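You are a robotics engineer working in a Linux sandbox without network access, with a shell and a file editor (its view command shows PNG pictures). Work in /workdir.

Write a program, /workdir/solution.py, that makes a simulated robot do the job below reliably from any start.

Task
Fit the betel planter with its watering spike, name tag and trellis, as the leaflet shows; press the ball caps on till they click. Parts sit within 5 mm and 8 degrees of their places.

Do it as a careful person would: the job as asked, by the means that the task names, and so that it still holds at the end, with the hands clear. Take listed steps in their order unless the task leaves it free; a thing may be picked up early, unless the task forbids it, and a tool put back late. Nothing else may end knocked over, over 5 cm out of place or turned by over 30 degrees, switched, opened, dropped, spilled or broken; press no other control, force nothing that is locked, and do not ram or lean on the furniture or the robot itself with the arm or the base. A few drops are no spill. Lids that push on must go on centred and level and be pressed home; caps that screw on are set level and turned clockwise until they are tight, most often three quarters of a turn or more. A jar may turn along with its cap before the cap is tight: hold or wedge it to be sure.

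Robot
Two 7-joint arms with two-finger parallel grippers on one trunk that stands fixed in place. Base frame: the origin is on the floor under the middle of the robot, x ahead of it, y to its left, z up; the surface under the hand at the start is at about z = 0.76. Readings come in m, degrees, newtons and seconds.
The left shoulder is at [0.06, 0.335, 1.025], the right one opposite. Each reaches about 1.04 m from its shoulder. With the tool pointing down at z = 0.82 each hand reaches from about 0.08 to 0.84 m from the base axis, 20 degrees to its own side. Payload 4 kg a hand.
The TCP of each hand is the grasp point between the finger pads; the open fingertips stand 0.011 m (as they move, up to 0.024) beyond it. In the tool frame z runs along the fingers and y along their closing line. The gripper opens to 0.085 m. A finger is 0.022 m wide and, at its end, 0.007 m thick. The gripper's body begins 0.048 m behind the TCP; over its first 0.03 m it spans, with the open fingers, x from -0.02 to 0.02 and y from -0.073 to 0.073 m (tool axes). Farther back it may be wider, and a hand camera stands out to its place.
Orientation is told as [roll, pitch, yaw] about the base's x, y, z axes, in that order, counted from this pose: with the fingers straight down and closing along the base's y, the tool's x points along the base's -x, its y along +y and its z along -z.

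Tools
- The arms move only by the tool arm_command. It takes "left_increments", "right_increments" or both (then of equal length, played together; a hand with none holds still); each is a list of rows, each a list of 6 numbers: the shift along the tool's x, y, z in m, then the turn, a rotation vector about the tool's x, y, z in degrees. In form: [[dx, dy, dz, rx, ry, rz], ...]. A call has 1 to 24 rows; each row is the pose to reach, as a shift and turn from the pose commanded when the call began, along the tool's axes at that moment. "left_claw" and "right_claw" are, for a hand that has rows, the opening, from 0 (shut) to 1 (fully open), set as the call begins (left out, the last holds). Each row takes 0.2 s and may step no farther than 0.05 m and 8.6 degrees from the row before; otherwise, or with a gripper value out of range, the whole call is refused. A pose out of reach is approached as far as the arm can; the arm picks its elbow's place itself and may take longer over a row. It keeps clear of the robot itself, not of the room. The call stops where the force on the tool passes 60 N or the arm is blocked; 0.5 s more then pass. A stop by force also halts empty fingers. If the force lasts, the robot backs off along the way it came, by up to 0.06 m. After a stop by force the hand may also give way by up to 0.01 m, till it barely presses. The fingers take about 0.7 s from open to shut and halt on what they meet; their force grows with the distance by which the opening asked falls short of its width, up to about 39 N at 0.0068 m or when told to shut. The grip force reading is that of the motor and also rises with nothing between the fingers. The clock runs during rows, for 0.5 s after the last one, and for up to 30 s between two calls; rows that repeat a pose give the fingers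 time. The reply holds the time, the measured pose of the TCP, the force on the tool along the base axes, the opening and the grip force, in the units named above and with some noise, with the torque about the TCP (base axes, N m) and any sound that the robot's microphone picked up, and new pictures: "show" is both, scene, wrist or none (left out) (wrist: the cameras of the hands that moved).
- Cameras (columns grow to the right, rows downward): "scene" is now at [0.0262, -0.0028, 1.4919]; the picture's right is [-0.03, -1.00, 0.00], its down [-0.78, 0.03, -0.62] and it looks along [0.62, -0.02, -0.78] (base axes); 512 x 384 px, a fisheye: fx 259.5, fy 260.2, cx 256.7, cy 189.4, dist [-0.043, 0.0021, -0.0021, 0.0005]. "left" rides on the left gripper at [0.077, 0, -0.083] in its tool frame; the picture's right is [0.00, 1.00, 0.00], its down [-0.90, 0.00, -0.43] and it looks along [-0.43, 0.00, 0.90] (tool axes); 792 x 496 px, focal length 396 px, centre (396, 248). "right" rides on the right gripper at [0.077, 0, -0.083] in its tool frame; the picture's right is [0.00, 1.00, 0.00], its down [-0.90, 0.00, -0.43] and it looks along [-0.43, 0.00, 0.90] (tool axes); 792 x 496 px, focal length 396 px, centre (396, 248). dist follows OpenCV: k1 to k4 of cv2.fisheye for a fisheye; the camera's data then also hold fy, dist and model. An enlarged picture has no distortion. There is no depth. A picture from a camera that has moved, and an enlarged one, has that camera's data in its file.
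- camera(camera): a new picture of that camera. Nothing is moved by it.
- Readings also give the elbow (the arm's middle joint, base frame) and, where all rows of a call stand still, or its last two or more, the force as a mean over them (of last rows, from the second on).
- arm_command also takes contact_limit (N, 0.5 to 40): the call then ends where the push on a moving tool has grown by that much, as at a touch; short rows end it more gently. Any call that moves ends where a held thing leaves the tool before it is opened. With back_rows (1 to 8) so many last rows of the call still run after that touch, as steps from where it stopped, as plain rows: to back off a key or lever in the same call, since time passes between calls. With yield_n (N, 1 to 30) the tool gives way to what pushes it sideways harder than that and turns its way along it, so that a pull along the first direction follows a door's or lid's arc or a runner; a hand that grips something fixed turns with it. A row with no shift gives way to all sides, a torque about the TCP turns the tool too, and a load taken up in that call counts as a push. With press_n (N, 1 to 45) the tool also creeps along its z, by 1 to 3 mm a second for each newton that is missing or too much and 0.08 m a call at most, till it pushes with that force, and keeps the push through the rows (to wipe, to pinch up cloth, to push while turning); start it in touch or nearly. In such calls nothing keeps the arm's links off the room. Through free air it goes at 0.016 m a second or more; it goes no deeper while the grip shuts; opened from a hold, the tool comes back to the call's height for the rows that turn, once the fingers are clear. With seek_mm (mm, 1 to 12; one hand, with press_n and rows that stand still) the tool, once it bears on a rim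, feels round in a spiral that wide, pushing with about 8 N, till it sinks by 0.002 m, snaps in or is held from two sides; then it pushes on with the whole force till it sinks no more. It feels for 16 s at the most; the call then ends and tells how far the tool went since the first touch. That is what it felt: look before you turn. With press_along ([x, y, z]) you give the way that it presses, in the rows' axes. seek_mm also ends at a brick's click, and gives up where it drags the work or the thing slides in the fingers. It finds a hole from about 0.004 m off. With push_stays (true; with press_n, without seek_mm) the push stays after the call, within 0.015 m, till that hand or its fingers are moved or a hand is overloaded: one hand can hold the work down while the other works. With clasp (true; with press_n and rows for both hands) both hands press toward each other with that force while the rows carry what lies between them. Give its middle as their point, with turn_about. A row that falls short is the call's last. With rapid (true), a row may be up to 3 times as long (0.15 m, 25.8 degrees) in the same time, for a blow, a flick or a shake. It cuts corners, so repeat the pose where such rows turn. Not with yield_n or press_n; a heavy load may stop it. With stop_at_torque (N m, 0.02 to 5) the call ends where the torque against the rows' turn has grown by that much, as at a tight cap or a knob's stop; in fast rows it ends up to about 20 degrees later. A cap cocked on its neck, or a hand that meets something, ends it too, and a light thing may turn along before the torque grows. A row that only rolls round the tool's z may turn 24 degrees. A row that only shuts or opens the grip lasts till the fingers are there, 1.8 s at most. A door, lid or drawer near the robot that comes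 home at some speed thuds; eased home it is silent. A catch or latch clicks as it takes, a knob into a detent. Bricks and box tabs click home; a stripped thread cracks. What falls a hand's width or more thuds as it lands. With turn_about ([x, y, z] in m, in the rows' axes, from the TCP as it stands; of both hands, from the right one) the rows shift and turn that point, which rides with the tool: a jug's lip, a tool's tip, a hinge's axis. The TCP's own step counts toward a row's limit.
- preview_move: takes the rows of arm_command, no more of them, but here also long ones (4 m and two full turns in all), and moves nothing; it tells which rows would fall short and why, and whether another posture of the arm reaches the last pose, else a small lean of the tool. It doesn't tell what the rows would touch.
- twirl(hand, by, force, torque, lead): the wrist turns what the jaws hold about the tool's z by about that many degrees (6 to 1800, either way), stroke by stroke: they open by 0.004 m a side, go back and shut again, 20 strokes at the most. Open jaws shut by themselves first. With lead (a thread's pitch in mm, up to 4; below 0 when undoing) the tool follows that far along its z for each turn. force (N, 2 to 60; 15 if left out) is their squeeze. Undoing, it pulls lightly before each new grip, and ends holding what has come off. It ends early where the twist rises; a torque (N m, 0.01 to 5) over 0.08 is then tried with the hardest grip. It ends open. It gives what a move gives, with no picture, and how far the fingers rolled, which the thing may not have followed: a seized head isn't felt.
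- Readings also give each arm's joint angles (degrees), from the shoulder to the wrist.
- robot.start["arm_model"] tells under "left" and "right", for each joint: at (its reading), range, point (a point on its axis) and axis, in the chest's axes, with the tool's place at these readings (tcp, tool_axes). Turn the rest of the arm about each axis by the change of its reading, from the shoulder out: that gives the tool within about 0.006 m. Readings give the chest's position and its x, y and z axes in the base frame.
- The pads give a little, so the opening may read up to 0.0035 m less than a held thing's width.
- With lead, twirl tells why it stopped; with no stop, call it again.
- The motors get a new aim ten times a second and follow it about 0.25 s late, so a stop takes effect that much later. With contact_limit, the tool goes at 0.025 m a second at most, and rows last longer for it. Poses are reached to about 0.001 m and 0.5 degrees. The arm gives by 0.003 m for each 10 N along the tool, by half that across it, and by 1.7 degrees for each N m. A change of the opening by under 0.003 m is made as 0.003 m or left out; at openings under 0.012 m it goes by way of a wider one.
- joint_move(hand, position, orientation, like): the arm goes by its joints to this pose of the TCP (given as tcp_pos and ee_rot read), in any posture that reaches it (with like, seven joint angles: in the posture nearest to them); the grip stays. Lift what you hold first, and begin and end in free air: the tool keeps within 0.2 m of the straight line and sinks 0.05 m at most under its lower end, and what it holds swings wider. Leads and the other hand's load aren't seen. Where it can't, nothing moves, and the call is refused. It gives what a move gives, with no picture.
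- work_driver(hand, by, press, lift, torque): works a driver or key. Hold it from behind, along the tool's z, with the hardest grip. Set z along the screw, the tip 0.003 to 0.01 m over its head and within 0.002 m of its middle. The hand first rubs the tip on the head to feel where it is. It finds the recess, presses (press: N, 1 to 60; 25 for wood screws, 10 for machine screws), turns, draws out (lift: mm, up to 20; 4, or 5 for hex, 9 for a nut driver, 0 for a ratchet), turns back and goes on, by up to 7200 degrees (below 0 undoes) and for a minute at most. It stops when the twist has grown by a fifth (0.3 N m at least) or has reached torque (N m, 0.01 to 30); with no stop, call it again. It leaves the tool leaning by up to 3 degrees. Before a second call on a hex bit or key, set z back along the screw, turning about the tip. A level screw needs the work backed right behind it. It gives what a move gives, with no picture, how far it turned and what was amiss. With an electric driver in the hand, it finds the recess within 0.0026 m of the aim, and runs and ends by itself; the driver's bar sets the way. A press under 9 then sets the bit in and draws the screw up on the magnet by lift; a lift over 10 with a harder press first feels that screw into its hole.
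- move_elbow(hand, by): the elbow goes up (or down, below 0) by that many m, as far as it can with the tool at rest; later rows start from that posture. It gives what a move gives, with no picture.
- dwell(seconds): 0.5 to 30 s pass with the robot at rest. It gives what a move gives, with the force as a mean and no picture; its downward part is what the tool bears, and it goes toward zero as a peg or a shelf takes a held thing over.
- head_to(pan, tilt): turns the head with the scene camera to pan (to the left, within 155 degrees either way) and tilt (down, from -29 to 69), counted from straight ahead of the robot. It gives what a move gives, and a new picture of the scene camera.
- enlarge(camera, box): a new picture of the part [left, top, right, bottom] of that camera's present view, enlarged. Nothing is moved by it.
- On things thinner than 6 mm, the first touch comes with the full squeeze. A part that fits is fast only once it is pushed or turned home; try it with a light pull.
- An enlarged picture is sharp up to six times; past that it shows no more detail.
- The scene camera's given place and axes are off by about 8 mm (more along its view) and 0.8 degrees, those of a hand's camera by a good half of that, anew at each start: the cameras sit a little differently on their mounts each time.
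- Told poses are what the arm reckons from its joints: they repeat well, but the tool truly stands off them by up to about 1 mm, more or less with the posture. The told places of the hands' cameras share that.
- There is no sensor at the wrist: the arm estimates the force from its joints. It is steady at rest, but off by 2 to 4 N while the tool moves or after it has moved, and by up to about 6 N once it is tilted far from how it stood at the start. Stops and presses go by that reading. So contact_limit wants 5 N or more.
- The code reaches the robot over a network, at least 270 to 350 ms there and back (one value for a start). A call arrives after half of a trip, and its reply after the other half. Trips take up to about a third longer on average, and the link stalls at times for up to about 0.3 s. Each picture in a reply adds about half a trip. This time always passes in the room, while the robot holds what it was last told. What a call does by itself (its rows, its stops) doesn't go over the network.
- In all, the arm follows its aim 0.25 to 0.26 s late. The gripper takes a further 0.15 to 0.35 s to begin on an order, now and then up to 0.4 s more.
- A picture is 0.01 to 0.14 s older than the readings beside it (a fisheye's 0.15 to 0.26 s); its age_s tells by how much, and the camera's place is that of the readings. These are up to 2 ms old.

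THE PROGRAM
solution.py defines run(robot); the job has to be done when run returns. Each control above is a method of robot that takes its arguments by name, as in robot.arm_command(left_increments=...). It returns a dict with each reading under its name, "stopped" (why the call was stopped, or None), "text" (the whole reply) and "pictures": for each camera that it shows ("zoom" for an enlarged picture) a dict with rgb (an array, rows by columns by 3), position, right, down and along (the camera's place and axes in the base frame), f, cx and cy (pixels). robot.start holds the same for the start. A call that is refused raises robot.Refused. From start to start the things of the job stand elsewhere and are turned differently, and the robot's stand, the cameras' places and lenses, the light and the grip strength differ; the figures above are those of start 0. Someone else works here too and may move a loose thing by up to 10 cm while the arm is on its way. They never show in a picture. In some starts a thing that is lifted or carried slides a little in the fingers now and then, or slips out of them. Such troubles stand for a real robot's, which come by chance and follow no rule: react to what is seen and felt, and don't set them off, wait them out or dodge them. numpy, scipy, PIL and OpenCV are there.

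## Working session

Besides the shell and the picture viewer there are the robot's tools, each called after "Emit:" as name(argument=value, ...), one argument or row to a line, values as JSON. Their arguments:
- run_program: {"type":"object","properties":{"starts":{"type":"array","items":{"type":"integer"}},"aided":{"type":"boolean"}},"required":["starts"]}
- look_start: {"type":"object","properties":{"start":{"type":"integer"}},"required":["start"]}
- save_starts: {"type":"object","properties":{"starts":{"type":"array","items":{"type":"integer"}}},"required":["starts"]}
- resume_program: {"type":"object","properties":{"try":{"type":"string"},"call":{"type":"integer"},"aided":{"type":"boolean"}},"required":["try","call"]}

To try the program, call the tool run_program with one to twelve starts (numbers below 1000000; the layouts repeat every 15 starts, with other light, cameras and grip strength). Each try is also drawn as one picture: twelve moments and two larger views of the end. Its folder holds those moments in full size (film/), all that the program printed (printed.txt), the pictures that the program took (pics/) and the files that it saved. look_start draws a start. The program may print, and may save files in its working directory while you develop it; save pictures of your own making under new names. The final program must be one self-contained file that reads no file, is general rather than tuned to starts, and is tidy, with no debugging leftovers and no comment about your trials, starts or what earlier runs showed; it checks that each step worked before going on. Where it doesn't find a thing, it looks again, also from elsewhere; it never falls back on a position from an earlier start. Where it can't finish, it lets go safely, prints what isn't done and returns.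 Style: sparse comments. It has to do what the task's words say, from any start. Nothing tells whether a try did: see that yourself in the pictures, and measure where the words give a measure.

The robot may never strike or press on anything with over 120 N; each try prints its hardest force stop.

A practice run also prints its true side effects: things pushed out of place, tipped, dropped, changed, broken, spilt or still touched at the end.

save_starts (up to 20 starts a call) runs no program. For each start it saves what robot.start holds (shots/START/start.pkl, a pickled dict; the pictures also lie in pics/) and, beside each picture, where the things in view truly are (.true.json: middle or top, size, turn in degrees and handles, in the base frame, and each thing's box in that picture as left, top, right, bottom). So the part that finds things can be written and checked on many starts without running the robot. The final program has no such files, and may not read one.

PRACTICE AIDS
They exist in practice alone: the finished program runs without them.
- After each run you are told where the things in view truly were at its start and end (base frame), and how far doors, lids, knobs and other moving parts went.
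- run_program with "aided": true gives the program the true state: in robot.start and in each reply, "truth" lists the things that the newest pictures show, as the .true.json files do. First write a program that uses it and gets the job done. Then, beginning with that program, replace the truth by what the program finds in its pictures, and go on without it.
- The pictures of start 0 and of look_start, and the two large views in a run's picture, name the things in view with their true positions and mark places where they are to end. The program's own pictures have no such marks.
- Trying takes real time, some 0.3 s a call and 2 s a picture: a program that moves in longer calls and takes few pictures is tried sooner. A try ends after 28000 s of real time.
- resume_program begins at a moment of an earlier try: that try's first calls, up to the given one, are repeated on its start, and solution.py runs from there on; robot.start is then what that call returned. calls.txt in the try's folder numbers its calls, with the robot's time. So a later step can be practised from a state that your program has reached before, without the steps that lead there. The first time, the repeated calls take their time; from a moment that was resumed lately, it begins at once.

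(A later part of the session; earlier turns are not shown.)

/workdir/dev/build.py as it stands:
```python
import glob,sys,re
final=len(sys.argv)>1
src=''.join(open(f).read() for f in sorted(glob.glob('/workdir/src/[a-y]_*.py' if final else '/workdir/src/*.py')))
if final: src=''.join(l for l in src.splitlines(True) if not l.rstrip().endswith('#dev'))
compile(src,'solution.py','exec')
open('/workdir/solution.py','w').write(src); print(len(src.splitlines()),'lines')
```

```bash
cd /workdir && cat src/d_arm.py && sed -n 280,344p src/c_vision.py
```

```text
# ---------------------------------------------------------------- the arms

FULLY_OPEN = 0.085
BRUSH = -2 * MM  # room that is accepted as a last resort


def ways(poses, backs, ups):
    """For each pose: itself drawn back along the tool by each of backs, then raised by each of ups."""
    return np.stack([poses @ offset(z=-b / MM) for b in backs] + [shifted(poses, UP * u) for u in ups], 1)


class Hold:
    """A part between the pads: grip is its pose in the hand as last seen, anchor as it was known best."""

    def __init__(self, kind, grip, width):
        self.kind, self.grip, self.anchor, self.width = kind, grip, grip, width

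    def part(self, hand):
        return Thing(self.kind, hand @ self.grip)


class Chain:
    """One arm's joints, evaluated for many postures at once."""

    SEEDS = np.radians([[0, 30, -30, 85, 10, 65, roll] for roll in (-110, 0, 110)]
                       + [[0, 50, -30, 90, 30, -50, roll] for roll in (-90, 90)]
                       + [[0, 60, -70, 90, *wrist, roll] for wrist in ((100, 60), (-80, -60)) for roll in (-90, 90)])

    def __init__(self, start, name):
        model, chest = start['arm_model'][name], frame(start['chest position'], np.array(start['chest axes']).T)
        self.side = 1 if name == 'left' else -1
        self.at, (self.low, self.high) = np.radians(model['at']), np.radians(model['range']).T
        self.point, self.axis = apply(chest, model['point']), unit(np.array(model['axis']) @ chest[:3, :3].T)
        self.tool = chest @ frame(model['tcp'], Rotation.from_matrix(np.array(model['tool_axes']).T).as_matrix())
        self.wrist = apply(inv(self.tool), self.point[5])
        self.span = norm(self.point[3] - self.point[1]) + norm(self.point[5] - self.point[3])
        self.skew = cross(np.eye(3)[None], self.axis[:, None])

    def forward(self, q):
        """The tool's poses, and each joint's point and axis."""
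        R, t, points, axes = np.tile(np.eye(3), (len(q), 1, 1)), np.zeros((len(q), 3)), [], []
        for a, point, axis, K in zip((q - self.at).T[..., None, None], self.point, self.axis, self.skew):
            points.append(R @ point + t)
            axes.append(R @ axis)
            R = R @ (np.eye(3) + np.sin(a) * K + (1 - np.cos(a)) * (K @ K))
            t = points[-1] - R @ point
        T = np.tile(np.eye(4), (len(q), 1, 1))
        T[:, :3, :3], T[:, :3, 3] = R, t
        return T @ self.tool, np.stack(points, 1), np.stack(axes, 1)

    def solve(self, goals, q, steps, comfort=0.0):
        """Postures for the goals from q on, and their degrees to spare (below zero if out of reach).

        With comfort, the spare joint is used to keep off the joints' ends and the elbow up.
        """
        for i in range(steps + 1):
            T, P, A = self.forward(q)
            e = np.c_[goals[:, :3, 3] - T[:, :3, 3], 0.3 * rotvec(goals[:, :3, :3] @ T[:, :3, :3].swapaxes(1, 2))]
            spare = np.minimum(q - self.low, self.high - q)
            if i == steps:
                spare[:, 3] = np.minimum(spare[:, 3], q[:, 3] - 0.3)
                return q, np.where(norm(e) < MM, spare.min(1) / DEG, -90)
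            J = np.concatenate([cross(A, T[:, None, :3, 3] - P), 0.3 * A], 2).swapaxes(1, 2)
            weighted = np.clip(spare / 0.15, 0.03, 1)[..., None] * J.swapaxes(1, 2)
            inverse = weighted @ np.linalg.inv(J @ weighted + 3e-4 * np.eye(6))
            dq = inverse @ (e / np.maximum(norm(e) / 0.15, 1)[:, None])[..., None]
            if comfort and i < steps - 4:
                wish = np.exp((self.low - q) / 0.3) - np.exp((q - self.high) / 0.3)
                wish[:, :3] += cross(A[:, :3], P[:, 3:4] - P[:, :3]) @ [0, 0.3 * self.side, 0.6]
                dq += comfort * (np.eye(7) - inverse @ J) @ wish[..., None]
            q = np.clip(q + dq[..., 0].clip(-0.5, 0.5), self.low, self.high)

    def within_reach(self, goals):
        return norm(goals[..., :3, :3] @ self.wrist + goals[..., :3, 3] - self.point[1]) < self.span

    def by_head(self, q):
        """True for postures with the elbow swung in toward the head."""
        return self.forward(q)[1][:, 3, 1] * self.side < 0.08

    def easiest(self, goals):
        n = len(self.SEEDS)
        q, spare = self.solve(np.repeat(goals, n, 0), np.tile(self.SEEDS, (len(goals), 1)), 26, 0.4)
        strain = np.abs(q - self.SEEDS[1]) @ [2, 2, 2, 0, 5, 2, 1] - np.minimum(spare, 22) + 15 * self.by_head(q)
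        return q.reshape(-1, n, 7)[np.arange(len(goals)), strain.reshape(-1, n).argmin(1)]


class Arm:
    def __init__(self, robot, name, world):
        self.robot, self.name, self.world, self.reply = robot, name, world, robot.start
        self.chain, self.aim = Chain(robot.start, name), self.pose
        self.camera = Camera(robot.start['pictures'][name], self.pose)
        self.hold, self.sounds = None, ''

    @property
    def pose(self):
        R = Rotation.from_euler('xyz', self.reply[self.name + '_ee_rot'], degrees=True).as_matrix()
        return frame(self.reply[self.name + '_tcp_pos'], R @ FINGERS_DOWN)

    @property
    def q(self):
        return np.radians(self.reply[self.name + '_joint angles'])

    @property
    def gap(self):
        return float(np.clip(self.reply[self.name + '_finger_gap'], 0, FULLY_OPEN))

    def view_from(self, hand, picture=None):
        view = View(self.camera, hand, self.gap, picture)
        if self.hold:
            view.held = [self.hold.part(hand)]
        return view

    def call(self, control, **arguments):
        try:
            reply = getattr(self.robot, control)(**arguments)
        except self.robot.Refused as refusal:
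            raise NoWay(f'{control} was refused: {refusal}') from refusal
        self.sounds += ''.join(line for line in reply['text'].splitlines() if 'heard' in line)
        return reply

    def command(self, rows, **options):
        self.reply = self.call('arm_command', **{self.name + '_increments': rows}, **options)

    def look(self):
        picture = self.call('camera', camera=self.name)['pictures'][self.name]
        return self.view_from(told_pose(picture) @ inv(self.camera.on_hand), picture)

    def jaws(self, gap):
        self.command([[0] * 6], **{self.name + '_claw': float(min(gap / FULLY_OPEN, 1))})

    def press_down(self, force):
        self.command([[0] * 6] * 7, press_n=force, press_along=(-self.pose[2, :3]).tolist())
        self.aim = self.pose
        return self.reply['stopped']

    def line(self, *goals, step=0.03, **options):
        """Straight moves through the goals; returns why they were stopped, if they were."""
        poses = []
        for a, b in zip((self.aim, *goals), goals):
            n = 1 + int(max(norm(b[:3, 3] - a[:3, 3]) / step, angle(a, b) / 5))
            turned = rotvec(a[:3, :3].T @ b[:3, :3])
            poses += [frame(a[:3, 3] + s * (b - a)[:3, 3], a[:3, :3] @ turn(s * turned)) for s in np.arange(1, n + 1) / n]
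        for i in range(0, len(poses), 24):
            moves = inv(self.aim) @ np.array(poses[i:i + 24])
            self.command(np.c_[moves[:, :3, 3], rotvec(moves[:, :3, :3]) / DEG].tolist(), **options)
            self.aim = poses[i:i + 24][-1]
            stopped = self.reply['stopped'] or ('out of reach' in self.reply['text'] and 'out of reach')
            if stopped:
                log('stopped', stopped[:60], (self.pose - self.aim)[:3, 3] / MM, self.reply[self.name + '_force'])  #dev
                self.aim = self.pose
                return stopped
        return None

    def move(self, *goals, **options):
        stopped = self.line(*goals, **options)
        if stopped:
            raise Failed(f'the {self.name} arm was stopped: {stopped}')

    @property
    def balls(self):
        load = [self.hold.part(np.eye(4)).surface] if self.hold else []
        return np.vstack([hand_balls(self.gap), *(np.c_[P, np.full(len(P), MM)] for P in load)])

    def forearm_room(self, q):
        joints = self.chain.forward(q)[1]
        P = joints[:, 3:4] + (joints[:, 5:6] - joints[:, 3:4]) * np.linspace(0, 1, 6)[:, None]
        return clearance(P, 0.06, self.world.things, self.world.table).min(1)

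    def postures(self, ways, room):
        """Cost and joint angles for working along each way: a row of nearby poses with that much room."""
        cost, q = np.full(len(ways), np.inf), np.zeros((len(ways), 7))
        free, n = np.flatnonzero((room > BRUSH) & self.chain.within_reach(ways).all(1)), ways.shape[1]
        if len(free):
            q[free] = self.chain.easiest(ways[free, 0])
            along, spare = self.chain.solve(ways[free].reshape(-1, 4, 4), np.repeat(q[free], n, 0), 10, 0.2)
            spare = np.where(self.forearm_room(along) > 0.01, spare, -90).reshape(-1, n).min(1)
            cramped = (np.maximum(10 - room[free] / MM, 0) / 7) ** 2 + 9 * (room[free] < 0.8 * MM)
            strained = (np.maximum(30 - spare, 0) / 18) ** 2 + 4 * self.chain.by_head(q[free])
            cost[free] = np.where(spare > 3, cramped + strained, np.inf)
        return cost, q

    def posture(self, goal, near):
        return self.chain.solve(goal[None], near[None], 12, 0.2)[0][0]

    def hops(self, a, b, stride):
        """Postures from a to b, so close together that the tool goes nearly straight between them."""
        start, middle, end = self.chain.forward(np.linspace(a, b, 3))[0][:, :3, 3]
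        bulge = norm(middle - (start + end) / 2)
        return np.linspace(a, b, 2 + int(max(np.abs(b - a).max() / (stride * DEG), np.sqrt(bulge / 0.02))))[1:]

    def travel(self, goal, q):
        """Goes by the joints to the pose goal in posture q, by a way that touches nothing."""
        for margin, stride in ((0.025, 70), (0.014, 30), (0.006, 15)):
            corners = self.route(q, margin)
            if corners is None:
                continue
            way = np.vstack([self.hops(a, b, stride) for a, b in zip(corners, corners[1:])])
            log('travel', self.name, round(margin / MM), len(corners) - 1, len(way), ((q - self.q) / DEG).round(), (q / DEG).round())  #dev
            try:
                for pose, posture in zip([*self.chain.forward(way)[0][:-1], goal], way):
                    self.hop(pose, posture)
                return
            except NoWay:
                log('REFUSED', (self.q / DEG).round(), (posture / DEG).round())  #dev
                if np.abs(q - self.q).max() < 20 * DEG:
                    return self.move(goal)
        raise NoWay(f'the {self.name} arm has no free way')

    def hop(self, goal, q):
        self.reply = self.call('joint_move', hand=self.name, position=goal[:3, 3].tolist(),
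                               orientation=roll_pitch_yaw(goal[:3, :3] @ FINGERS_DOWN), like=(q / DEG).tolist())
        self.aim = self.pose if self.reply['stopped'] else goal
        if np.abs(self.q - q).max() > 12 * DEG: log('POSTURE OFF', ((self.q - q) / DEG).round(), (q / DEG).round())  #dev
        if self.reply['stopped']:
            raise Failed(f'the {self.name} arm was stopped: {self.reply["stopped"]}')

    def route(self, goal, margin):
        """The postures at the corners of the shortest way to the posture goal that keeps this margin, if any."""
        ends, balls = np.array([self.q, goal]), self.balls

        def room(q):
            T = self.chain.forward(q)[0]
            return np.minimum(self.world.room(T, balls), self.forearm_room(q)), T[:, :3, 3]

        def free(a, b):
            free_room, places = room(np.linspace(a, b, 3 + int(np.abs(b - a).max() / (1.5 * DEG))))
            needed = np.minimum(end_room - 2 * MM + 0.2 * norm(places[:, None] - end_places), margin).min(1)
            over_table = not self.hold or places[:, 0].min() > min(end_places[:, 0].min(), 0.5) - 0.08
            return over_table and (free_room > needed).all()

        end_room, end_places = room(ends)
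        if free(*ends):
            return ends
        lifts = [(x, 0, z) for z in (0, 0.05, 0.1, 0.17, 0.25, 0.33) for x in (0, -0.09, -0.2)]
        mids = np.repeat(np.vstack([np.linspace(*ends, 4), self.chain.SEEDS[:3]]), len(lifts), 0)
        goals = shifted(self.chain.forward(mids)[0], np.tile(lifts, (7, 1)))
        backed = ways(self.chain.forward(ends)[0], (0.05, 0.1, 0.16), ()).reshape(-1, 4, 4)
        vias, spare = self.chain.solve(np.vstack([goals, backed]), np.vstack([mids, np.repeat(ends, 3, 0)]), 12, 0.2)
        via_room, places = room(vias)
        nodes = np.vstack([ends, vias[(spare > 0) & (via_room > 0.01) & (places[:, 0] > 0.25) & ~self.chain.by_head(vias)]])
        length = np.abs(nodes[:, None] - nodes).max(2) + 0.2 * norm(nodes[:, None] - nodes) + 0.2
        is_free = functools.cache(lambda a, b: free(nodes[a], nodes[b]))
        while True:
            total, after = dijkstra(length, indices=1, return_predecessors=True)
            if np.isinf(total[0]) or is_free.cache_info().currsize > 400:
                return None
            path = [0]
            while path[-1] != 1:
                path.append(after[path[-1]])
            blocked = next((leg for leg in zip(path, path[1:]) if not is_free(*sorted(leg))), None)
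            if blocked is None:
                return nodes[path]
            length[blocked] = length[blocked[::-1]] = np.inf

    def visit(self, goals, penalty=0.0):
        """Travels to the best of the poses that it can get to; False if there is none."""
        goals = np.array(goals)
        cost, q = self.postures(goals[:, None], self.world.room(goals, self.balls) - 0.012)
        cost += penalty + 0.2 * np.abs(q - self.q).max(1)
        for i in np.argsort(cost)[:3]:
            if np.isfinite(cost[i]):
                with contextlib.suppress(NoWay):
                    self.travel(goals[i], q[i])
                    return True
        return False


    if np.median(np.abs(misfit(x))) > 2 or len(flat) < 6:
        raise Failed('the cameras do not agree on the table')
    return table + x[0] * MM


class Cloth:
    """Where the table is bare, as its pattern agrees between views, and where strange things such as dishes stand."""

    CELL, CORNER, HEIGHT, RIM = 2 * MM, np.array([0.3, -0.9]), 30 * MM, 8 * MM

    def __init__(self, views, table, known):
        self.table, cells = table, np.moveaxis(np.indices((400, 900)), 0, -1)
        P, tops = np.dstack([self.CORNER + self.CELL * cells, np.full(cells.shape[:2], table)]), []
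        for view in views:
            pixels = view.project(P).astype('f4')
            top = np.log(cv2.remap(view.image, pixels, None, cv2.INTER_LINEAR).sum(2) + 30)
            inside = (np.abs(pixels - view.middle) < view.middle - 12).all(2)
            tops.append(np.tanh((top - cv2.GaussianBlur(top, (0, 0), 1.5)) / 0.03) * inside)
        agreed = np.max([cv2.blur(a * b, (9, 9)) for a, b in itertools.combinations(tops, 2)], 0) > 0.35
        covered = clearance(P + 4 * MM * UP, 0, known, 0) < 0.015
        labels = cv2.connectedComponents((agreed | covered).astype('u1'))[1]
        ground = labels == 1 + np.bincount(labels.ravel())[1:].argmax()
        self.bare = self.depth(self.depth(ground) > -0.02) - 0.02
        behind_front_edge = np.maximum.accumulate(self.bare > 0)
        self.strange = self.depth(self.depth(behind_front_edge & (self.bare <= 0)) > 0.03) + 0.03

    def depth(self, mask):
        """How far each cell lies inside the mask; below zero outside."""
        inside, outside = (cv2.distanceTransform(m.astype('u1'), cv2.DIST_L2, 5) for m in (mask, ~mask))
        return (inside - outside) * self.CELL

    def at(self, field, P):
        cell = ((P[..., :2] - self.CORNER) / self.CELL).round().astype(int).clip(0, np.array(field.shape) - 1)
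        return field[cell[..., 0], cell[..., 1]]

    def risk(self, hands, balls):
        """A cost for each pose of the hand that comes near a strange thing, whose rim may overhang."""
        P = apply(hands, balls[:, :3])
        room = np.maximum(-self.at(self.strange, P) - self.RIM, P[..., 2] - self.table - self.HEIGHT) - balls[:, 3]
        return np.clip(2 - room.min(-1) / (2 * MM), 0, 12)


def leaflet_pose(pairs, table, behind):
    """The plane through most of the raised marks beyond x = behind; None if there is none."""
    points = []
    for a, u, b, v in pairs:
        ray_a, ray_b, base = unit(a.rays(u)), unit(b.rays(v)), b.eye - a.eye
        n = cross(ray_a, ray_b)
        P = a.eye + ray_a * ((cross(base, ray_b) * n).sum(1) / (norm(n) ** 2 + 1e-9))[:, None]
        points.append(P[(np.abs(unit(n) @ base) < 2 * MM) & (norm(n) > 0.12) & (P[:, 2] > table + 0.02)
                        & (P[:, 2] < table + 0.3) & (P[:, 0] > behind) & (P[:, 0] < behind + 0.4)])
    P = np.vstack(points)
    best = P[:0], None
    for yaw, tilt in itertools.product(range(-30, 31, 2), range(0, 46, 3)):
        R = resting_axes(0, tilt, yaw)
        close = np.abs((P @ R[:, 0])[:, None] - P[::3] @ R[:, 0]) < 5 * MM
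        if close.size and close.sum(0).max() > len(best[0]):
            best = P[close[:, close.sum(0).argmax()]], R
    P, R = best
    if len(P) < 30:
        return None
    middle = R @ np.percentile(P @ R, [3, 97], axis=0).mean(0)
    return frame(middle + R[:, 2] * (table - middle[2]) / R[2, 2], R)
```

```bash
cd /workdir && cat dev/z_resume.py; echo ------; cat src/z_dev.py; echo -----; cat dev/hemmed.py; echo; cat dev/sum.sh; cat dev/z_drop.py; ls runs | tail -40
```

```text
# practice only: go on from a moment at which the first seats are already filled
_FILLED, _mount = 3, Job.mount


def _mount_rest(self, seat):
    w = self.world
    w.fixed.setdefault('stand', Thing('stand', frame((0.622, 0.485, w.table)) @ spin(-97)))
    if self.seats.index(seat) >= _FILLED:
        return _mount(self, seat)
    seat.part.pose = seat.pose
    w.loose = [p for p in w.loose if p.kind != seat.kind or norm(p.centre - seat.part.centre) > 0.09]
    w.mounted.append(seat.part)


Job.mount = _mount_rest
_run = run


def run(robot):
    for name in ('left', 'right'):
        robot.start['pictures'][name] = robot.camera(camera=name)['pictures'][name]
    _run(robot)
------


import time as _time, pickle as _pickle, os as _os
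np.set_printoptions(precision=2, suppress=True, linewidth=200)
_LOG = {'t': 0, 'n': 0, 'f': None, 'pic': {}, 'shots': 0, 'start': _time.time()}


def log(*a):
    if _LOG['f'] is None:
        _LOG['f'] = open('log.txt', 'w')
    a = [round(float(x), 2) if isinstance(x, (float, np.floating)) else x for x in a]
    print(f"[{_LOG['n']:3d} {_LOG['t']:5.0f}s]", *a, file=_LOG['f'], flush=True)


def shot(view, things, others, name, **extra):
    _LOG['shots'] += 1
    c = view.camera
    with open('shots.pkl', 'ab') as f:
        _pickle.dump(dict(**extra, name=name, call=_LOG['n'], pic=view.serial, hand=view.hand, on_hand=c.on_hand, mount=c.mount, white=c.white,
                          f=view.f, middle=view.middle, fingers=view.fingers, things=[(t.kind, t.pose) for t in things],
                          held=[(t.kind, t.pose) for t in view.held if t not in things],
                          others=[(t.kind, t.pose) for t in others if t not in things]), f)


_look = Arm.look


def _logged_look(self):
    view = _look(self)
    n = _LOG['pic'][self.name] = _LOG['pic'].get(self.name, 0) + 1
    view.serial = (self.name, n)
    shot(view, [], self.world.solids, 'look')
    return view


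Arm.look = _logged_look


class Logged:
    def __init__(self, robot):
        self.robot, self.start, self.Refused, self.time, self.truth = robot, robot.start, robot.Refused, 0, {}

    def __getattr__(self, name):
        def call(**kw):
            _LOG['n'] += 1
            r = getattr(self.robot, name)(**kw)
            self.time = _LOG['t'] = r.get('time', _LOG['t'])
            for line in r.get('text', '').split('\n'):
                if 'heard' in line:
                    log('  ', line)
            if r.get('truth'):
                with open('truth.pkl', 'ab') as f:
                    _pickle.dump((_LOG['n'], r['truth']), f)
            with open('calls.pkl', 'ab') as f:
                _pickle.dump((_LOG['n'], name, {k: v for k, v in kw.items() if 'increments' not in k}, {k: v for k, v in r.items() if k not in ('pictures', 'truth')}), f)
            return r
        return call
-----
exec(open('/workdir/dev/thali.py').read().split("\ndef one(")[0])
CL={}
def one(run,kind,what,rng):
    d=next(x for x in loadall(run+'/drops.pkl')); d=dict(d,run=run,kind=kind)
    cloth,things=CL[run]
    d['before']=[(t.kind,t.pose) for t in things]+[(k,p) for k,p in d['before'] if k in('leaflet','clutter')]
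    job,seat=scene(d,d['before']); w=job.world; w.cloth=cloth
    th=Thing('thali',frame((*true_of(run,'steel thali')['centre'][:2],0.76))); pl=w.fixed['planter']; ob=th if what=='thali' else pl
    for _ in range(300):
        if what=='thali': a=rng.uniform(170,250); base=th.pose[:3,3]
        else:
            k=rng.choice([0,90,180,270],p=[.15,.35,.15,.35]); a=np.arctan2(pl.pose[1,0],pl.pose[0,0])/DEG+k; base=pl.pose[:3,3]+spin(a)[:3,1]*rng.uniform(-1,1)*(.06 if k%180 else .03)
        out=spin(a)[:3,0]; yaw=a+90+rng.choice([0,180])+rng.normal(0,4); sh=SHAPES[kind]
        R={'tag':resting_axes(90,0,yaw+90),'rung':resting_axes(0,0,yaw)}.get(kind,resting_axes(0,{'cap':96,'spike':73}.get(kind,90),yaw))
        for r in np.arange(0.06,0.25,0.001):
            p=Thing(kind,frame(base*(1,1,0)+UP*.76+out*r+UP*sh.height(R),R)@frame(-sh.centre))
            if clearance(p.surface,0,[ob],0).min()>0.0005: break
        if clearance(p.surface,0,w.things,0).min()>0: break
    else: return 'no pose'
    w.loose=[q for q in w.loose if q.kind!=kind]+[p]
    b=job.shoving(p)
    if not b:
        x,y=np.linalg.svd(np.cov(p.surface[:,:2].T))[2][0]
        return f'NONE at {p.centre} out {a%360:.0f} pushes '+str([w.freeing_push(p,h) is not None for h in np.arctan2(y,x)/DEG+np.arange(0,360,90)])
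    arm,way,q=b; B=hand_balls(0); push=(way[6]-way[4])[:3,3]
    return f"{arm.name[0]} c{job.cost:.1f} lean {np.arccos(-way[0,2,2])/DEG:.0f} true room {clearance(apply(way,B[:,:3]),B[:,3],[ob],0).min()/MM:.1f} push out {push@out/MM:.0f} len {norm(push)/MM:.0f} end {(unit(push)@p.pose[:3,2]):.1f}"
if __name__=='__main__':
    for run in sys.argv[1:]:
        CL[run]=cloth_of(run); rng=np.random.default_rng(int(run[-2:]))
        for kind,what in [(k,'planter') for k in PARTS]+[('short cane','thali'),('long cane','thali')]:
            t0=time.time(); r=one(run,kind,what,rng); print(run[-2:],kind.ljust(10),what[:2],r,f'{time.time()-t0:.0f}s',flush=True)

#!/bin/bash
# compact log: sum.sh RUN [regex]
grep -E "${2:-PLAN|INSERT|SEATED|FAILED|SLID|DROPPED|REFUSED|POSTURE|heard|PRESS|press|LAY|gone}" $1/log.txt | sed -E 's/ +/ /g; s/\[ /[/g; s/np.float64//g' | cut -c1-${3:-130}


# practice only: let go of parts on the way, to exercise the recovery
_take, _dropped = Job.take, collections.Counter()
_DROP = {'spike': 1, 'tag': 1, 'long cane': 2, 'rung': 1, 'short cane': 1, 'cap': 2}


def _take_and_drop(self, plan):
    _take(self, plan)
    kind, arm = plan.part.kind, self.arm
    seats = [s for s in self.seats if s.kind == kind]
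    if not self.seats or _dropped[kind] or sum(s.part in self.world.mounted for s in seats) + 1 != _DROP[kind]:
        return
    _dropped[kind] += 1
    rng = np.random.default_rng(int(abs(arm.q[0]) * 1e6))
    way = (self.world.fixed['planter'].centre - arm.pose[:3, 3]) * (1, 1, 0)
    share = rng.uniform(0.2, 0.6)
    goals = [shifted(arm.pose, way * s + UP * u) for s in (share, share * 0.7, share * 0.4) for u in (0.03, 0.07)]
    arm.visit(goals, np.arange(6) * 2.0)
    log('PRACTICE DROP', kind, arm.pose[:3, 3])
    arm.jaws(arm.hold.width + 0.025)
    arm.jaws(0)
    raise Failed('practice drop')


Job.take = _take_and_drop
029_start108
029_start110
029_start116
029_start99
030_start100
030_start102
030_start105
030_start116
031_start106
031_start109
031_start113
031_start116
032_start1000
032_start1001
032_start1002
032_start1003
032_start1004
032_start1005
032_start1006
032_start1007
032_start1008
032_start1009
032_start1010
032_start1011
033_start1004
034_start1004
035_start1004
036_start1004
037_start1012
037_start1013
037_start1014
037_start1015
037_start1016
037_start1017
037_start1018
037_start1019
037_start1020
037_start1021
037_start1022
037_start1023
```

```bash
cd /workdir && cat runs/037_start1016/log.txt | cut -c1-170 | sed -n 1,90p; sed -n 40,75p runs/037_start1016/calls.txt | cut -c1-150
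```

```text
[  0     0s] travel right 25 1 3 [-103.  -17.  -13.   22.    1.  -10. -145.] [-58.   1. -13.  95.   1.  78. -10.]
[  4    11s] travel left 25 1 2 [-47.  -4. -55. -10.  26.   4. 102.] [-20.  21.  -8.  72.   7.  84. -59.]
[  7    18s] travel left 25 1 1 [-11.  -1. -20.   9.   1. -28.  62.] [-30.  20. -27.  81.   7.  56.   4.]
[  9    23s] travel left 25 1 2 [-46.  -6. -56.  47. -13. -60.  18.] [-76.  14. -82. 129.  -7.  -5.  23.]
[ 12    29s] travel left 25 1 2 [ 92.  12.  62. -57.  31.  69. -63.] [ 16.  26. -20.  72.  24.  64. -39.]
[ 15    35s] travel left 25 1 2 [-15.   9.   0. -14. -18.  23. 102.] [  2.  35. -18.  58.   6.  87.  63.]
[ 18    43s] travel left 25 1 3 [-59. -33.   7.  38.  -5.  -8. -72.] [-58.   1. -13.  95.   1.  78. -10.]
[ 22    52s] travel right 25 1 2 [ 28.  20.  -6. -23.   6.   6. -49.] [-20.  21.  -8.  72.   7.  84. -59.]
[ 25    56s] travel right 25 1 1 [-11.  -2. -19.  10.  -0. -29.  63.] [-30.  20. -27.  81.   7.  56.   4.]
[ 27    61s] travel right 25 1 2 [-45.  -6. -55.  47. -14. -60.  19.] [-75.  14. -82. 129.  -7.  -5.  23.]
[ 30    66s] travel right 25 1 2 [ 92.  12.  62. -57.  28.  68. -61.] [ 16.  26. -20.  72.  24.  64. -39.]
[ 33    73s] travel right 25 1 2 [-15.   9.   0. -14. -17.  23. 102.] [  2.  35. -18.  58.   6.  87.  63.]
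[ 36    80s] calibration [ -0.19  -1.89   3.12  -0.27   2.36   2.76  -0.13   1.72   3.15 -12.24   0.67  -1.01   1.77] 0.3 35
[ 36    80s] find planter 0.76 [672.3 142.3 817.2] t0
[ 36    80s] find rack 0.68 [ 586.  -146.   782.3] t0
[ 36    80s] find rung 0.86 [ 576.  -146.   781.7] t0 0.85 [ 516.  -147.   781.9] t0
[ 36    80s] find long cane 0.86 [632.3 447.6 839.2] t0 0.83 [631.7 532.9 838.8] t0
[ 36    80s] find short cane 0.86 [542.2 446.8 812.5] t0 0.85 [541.4 532.1 811.8] t0
[ 36    80s] find tag 0.79 [ 652.  -205.1  806.2] t0
[ 36    80s] find spike 0.90 [682.1 -31.4 801.7] t0
[ 36    80s] find cap 0.85 [599.8 391.8 779.5] t96 0.82 [490.6 379.3 779.4] t96
[ 36    80s] leaflet [0.85 0.18 0.76] [ 0.87 -0.03 -0.5 ]
[ 36    80s] PLAN spike 2.15 left tilt 10.0 at [-2.  0. 67.] tool [ 0.17 -0.04 -0.98]
[ 36    80s] travel right 25 1 3 [-59. -33.   7.  38.  -5.  -8. -72.] [-58.   1. -13.  95.   1.  78. -10.]
[ 40   115s] sights [ 9. 34. -0.] [ -9. -34.   0.]
[ 40   115s] travel left 25 2 4 [ 75.  52. -11. -49.  17.  -6. -12.] [ 23.  53. -18.  47.  18.  73. -21.]
[ 47   126s] before taking 0.92 [0.21 0.02 0.52] 0.0
[ 49   129s] before taking 0.93 [0.27 0.11 0.29] 0.0
[ 51   135s] gap 34.8 36.0
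[ 52   137s] place [ 0.14  0.11 -0.98] shy 14.0
[ 52   137s] sights [-21.  28.  40.] [-10. -52.  40.]
[ 52   137s] travel left 25 3 3 [-11. -10.   6.   7.  -1.   7. -38.] [ 16.  49.  -8.  48.  15.  79. -61.]
[ 53   139s]    heard: thud
[ 53   139s] POSTURE OFF [  3.  16.  -2.  -0.   2. -16.  17.] [ 22.  37. -11.  44.  14.  94. -49.]
[ 53   139s] FAILED the left arm was stopped: stopped (left hand): the held thing left the tool; the commanded pose is now the measured one
[ 53   139s] DROPPED 0.0
[ 54   142s] travel left 25 2 4 [-89.  20. -62.  78. -10. -86. 104.] [-63.  71. -75. 121.   5.  -8.  72.]
[ 59   152s] travel left 25 2 3 [ 70. -51.  61. -16.  19.  22. -95.] [  7.  20. -14. 106.  27.  15. -27.]
[ 63   160s] travel left 25 1 3 [  26.   24.  -16.   13.   83.   66. -129.] [  35.   43.  -28.  118.  106.   81. -153.]
[ 67   170s] SEATED spike 0.19 5.73 2.5
[ 67   170s] travel left 25 1 4 [ -60.  -13.  -24.  -25. -108.  -46.  194.] [-24.  30. -51.  93.  -2.  35.  41.]
[ 72   185s] travel left 25 1 1 [ 37.  -1.  24. -19.  22.  19. -57.] [ 13.  30. -27.  74.  21.  53. -16.]
[ 74   190s] travel left 25 1 2 [ 16.  -3.  -3.  16.  38.   3. -71.] [ 29.  27. -28.  90.  57.  56. -86.]
[ 77   196s] gone? cap 0.43
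[ 77   196s] find spike 0.70 [652.8  43.4 774.5] t73
[ 77   196s] find cap 0.47 [594.4 388.  779.7] t80
[ 77   196s] FAILED the spike cannot be reached
[ 77   196s] travel left 25 2 5 [-94.  44. -48.  32. -51. -64. 158.] [-63.  71. -75. 121.   5.  -8.  72.]
[ 83   239s] travel left 25 2 3 [ 70. -51.  61. -16.  19.  23. -96.] [  7.  20. -14. 106.  27.  15. -27.]
[ 84   243s] POSTURE OFF [  0.  -0.  -0.   0. -19.  -0.  19.] [-45.  47. -60. 122.  13.  -0.  36.]
[ 87   249s] travel left 25 1 3 [  27.   24.  -15.   12.   81.   67. -128.] [  35.   43.  -28.  118.  106.   81. -153.]
[ 91   259s] SEATED spike 0.16 0.61 1.34
[ 91   259s] travel left 25 1 4 [ -65.  -15.  -25.  -21. -111.  -47.  197.] [-30.  28. -53.  97.  -5.  34.  44.]
[ 96   274s] travel left 25 1 1 [ 39.  -1.  25. -18.  26.  18. -61.] [  9.  27. -28.  79.  20.  52. -17.]
[ 98   279s] travel left 25 1 2 [ 17.  -3.  -2.  15.  38.   4. -72.] [ 27.  24. -29.  94.  57.  56. -88.]
[101   285s] gone? cap 0.31
[101   285s] find cap 0.71 [600.  392.  779.6] t96
[101   285s] FAILED the spike cannot be reached
[101   285s] travel left 25 1 3 [-85. -23.  16.   2. -56.  22.  78.] [-58.   1. -13.  95.   1.  78. -10.]
40 115.1 s arm_command
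41 117.7 s joint_move
42 119.9 s joint_move
43 122.2 s joint_move
44 123.8 s joint_move
45 124.1 s camera
46 126.1 s arm_command
47 126.4 s camera
48 129.0 s arm_command
49 129.3 s camera
50 132.8 s arm_command
51 134.9 s arm_command
52 136.9 s arm_command
53 139.4 s joint_move
54 141.7 s arm_command
55 144.2 s joint_move
56 146.2 s joint_move
57 149.1 s joint_move
58 151.9 s joint_move
59 152.3 s camera
60 155.5 s joint_move
61 157.9 s joint_move
62 160.4 s joint_move
63 160.8 s camera
64 164.0 s joint_move
65 167.2 s joint_move
66 170.4 s joint_move
67 170.8 s camera
68 174.9 s joint_move
69 178.5 s joint_move
70 181.9 s joint_move
71 185.3 s joint_move
72 185.6 s camera
73 189.7 s joint_move
74 190.0 s camera
75 193.1 s joint_move
```

```bash
cd /workdir && cat dev/ed.py && cat > dev/z_resume0.py <<'E'


# practice only: a resumed start holds one picture
_run = run


def run(robot):
    for name in ('left', 'right'):
        robot.start['pictures'][name] = robot.camera(camera=name)['pictures'][name]
    _run(robot)
E
cp dev/z_resume0.py src/zz_resume.py && python dev/build.py && rm src/zz_resume.py
```

```text
def sub(path, old, new, count=1):
    path='/workdir/src/'+{'a':'a_geometry','b':'b_shapes','c':'c_vision','d':'d_arm','e':'e_job','z':'z_dev'}[path]+'.py'
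    s=open(path).read(); assert old in s, (path, old[:60]); open(path,'w').write(s.replace(old,new,count))
def between(path, start, end, new):
    path='/workdir/src/'+{'a':'a_geometry','b':'b_shapes','c':'c_vision','d':'d_arm','e':'e_job','z':'z_dev'}[path]+'.py'
    s=open(path).read(); i=s.index(start); j=s.index(end,i) if end else len(s); open(path,'w').write(s[:i]+new+s[j:])
1825 lines
```

Emit:
resume_program(
  try="037_start1016",
  call=76,
)

```text
start 1016: the program ran to its end; ended at 384 s after 59 calls; force stops 0; side effects: none; picture: runs/038_start1016/film.png
truly, at the start (base frame, m): betel planter middle [0.672, 0.143, 0.854], turned 127.0 degrees; long cane middle [0.631, 0.533, 0.839], turned -90.0 degrees; rung middle [0.516, -0.147, 0.782], turned -89.0 degrees; short cane middle [0.541, 0.532, 0.812], turned -90.0 degrees; long cane middle [0.632, 0.448, 0.839], turned -90.0 degrees; rung middle [0.576, -0.146, 0.782], turned -89.0 degrees; short cane middle [0.542, 0.447, 0.812], turned -90.0 degrees; watering spike middle [0.682, -0.031, 0.802], turned 58.0 degrees; name tag middle [0.652, -0.205, 0.807], turned -89.0 degrees; ball cap middle [0.491, 0.379, 0.78], turned 168.0 degrees; ball cap middle [0.6, 0.392, 0.78], turned -103.0 degrees; cane board middle [0.572, 0.447, 0.775], turned -90.0 degrees; rung board middle [0.586, -0.146, 0.782], turned -89.0 degrees; fresh betel leaf middle [0.821, 0.554, 0.765], its own corners [[0.797, 0.498, 0.764], [0.855, 0.504, 0.765], [0.825, 0.62, 0.764], [0.821, 0.619, 0.764]], 100% lying open
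truly, at the end (base frame, m): betel planter middle [0.672, 0.143, 0.854], turned 127.0 degrees; long cane middle [0.631, 0.533, 0.839], turned -90.0 degrees; rung middle [0.516, -0.147, 0.782], turned -89.0 degrees; short cane middle [0.541, 0.532, 0.812], turned -90.0 degrees; long cane middle [0.632, 0.448, 0.839], turned -90.0 degrees; rung middle [0.576, -0.146, 0.782], turned -89.0 degrees; short cane middle [0.542, 0.447, 0.812], turned -90.0 degrees; watering spike middle [0.653, 0.044, 0.774], turned 35.0 degrees; name tag middle [0.652, -0.205, 0.807], turned -89.0 degrees; ball cap middle [0.491, 0.379, 0.78], turned 168.0 degrees; ball cap middle [0.6, 0.392, 0.78], turned -103.0 degrees
Not finished: the spike cannot be reached. Not fitted: spike, tag, long cane, long cane, rung, short cane, short cane, rung, cap, cap.
```

```bash
cd /workdir && grep -v travel runs/038_start1016/log.txt | cut -c1-170; ls runs/038_start1016 runs/038_start1016/pics | head -60
```

```text
[ 34   266s] calibration [  0.11  -1.61   3.51  -0.19   2.72   2.71  -0.16   1.7    2.76 -12.66   0.14  -0.97   1.6 ] 0.25 35
[ 34   266s] find planter 0.75 [672.1 142.2 817.6] t0
[ 34   266s] find rack 0.68 [ 585.9 -146.   782.7] t0
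[ 34   266s] find rung 0.86 [ 575.8 -146.   782.1] t0 0.86 [ 515.9 -147.   782.2] t0
[ 34   266s] find long cane 0.86 [632.3 447.3 839.5] t0 0.83 [631.5 532.4 840.4] t0
[ 34   266s] find short cane 0.85 [542.3 446.6 812.5] t0 0.85 [541.6 531.6 812.7] t0
[ 34   266s] find tag 0.86 [ 651.8 -204.8  807.6] t0
[ 34   266s] find spike 0.78 [652.6  43.4 774.5] t73
[ 34   266s] find cap 0.87 [599.9 391.5 779.9] t96 0.82 [490.6 379.3 779.3] t96
[ 34   266s] leaflet [0.84 0.18 0.76] [ 0.84 -0.03 -0.54]
[ 34   266s] BEST left inf [-0.15 -0.09 -0.98]
[ 34   266s] FAILED the spike cannot be reached
[ 46   327s] SEATED spike 0.17 2.91 0.54
[ 54   347s] BEST left inf [-0.15 -0.09 -0.98]
[ 54   347s] FAILED the spike cannot be reached
runs/038_start1016:
calls.pkl
calls.txt
film
film.png
log.txt
pics
printed.txt
shots.pkl
solution.py

runs/038_start1016/pics:
101_left.json
101_left.png
102_right.json
102_right.png
108_left.json
108_left.png
110_left.json
110_left.png
113_left.json
113_left.png
117_left.json
117_left.png
120_left.json
120_left.png
128_right.json
128_right.png
131_right.json
131_right.png
134_right.json
134_right.png
137_right.json
137_right.png
141_right.json
141_right.png
146_right.json
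146_right.png
151_right.json
151_right.png
155_right.json
155_right.png
160_right.json
160_right.png
162_right.json
162_right.png
164_right.json
164_right.png
```

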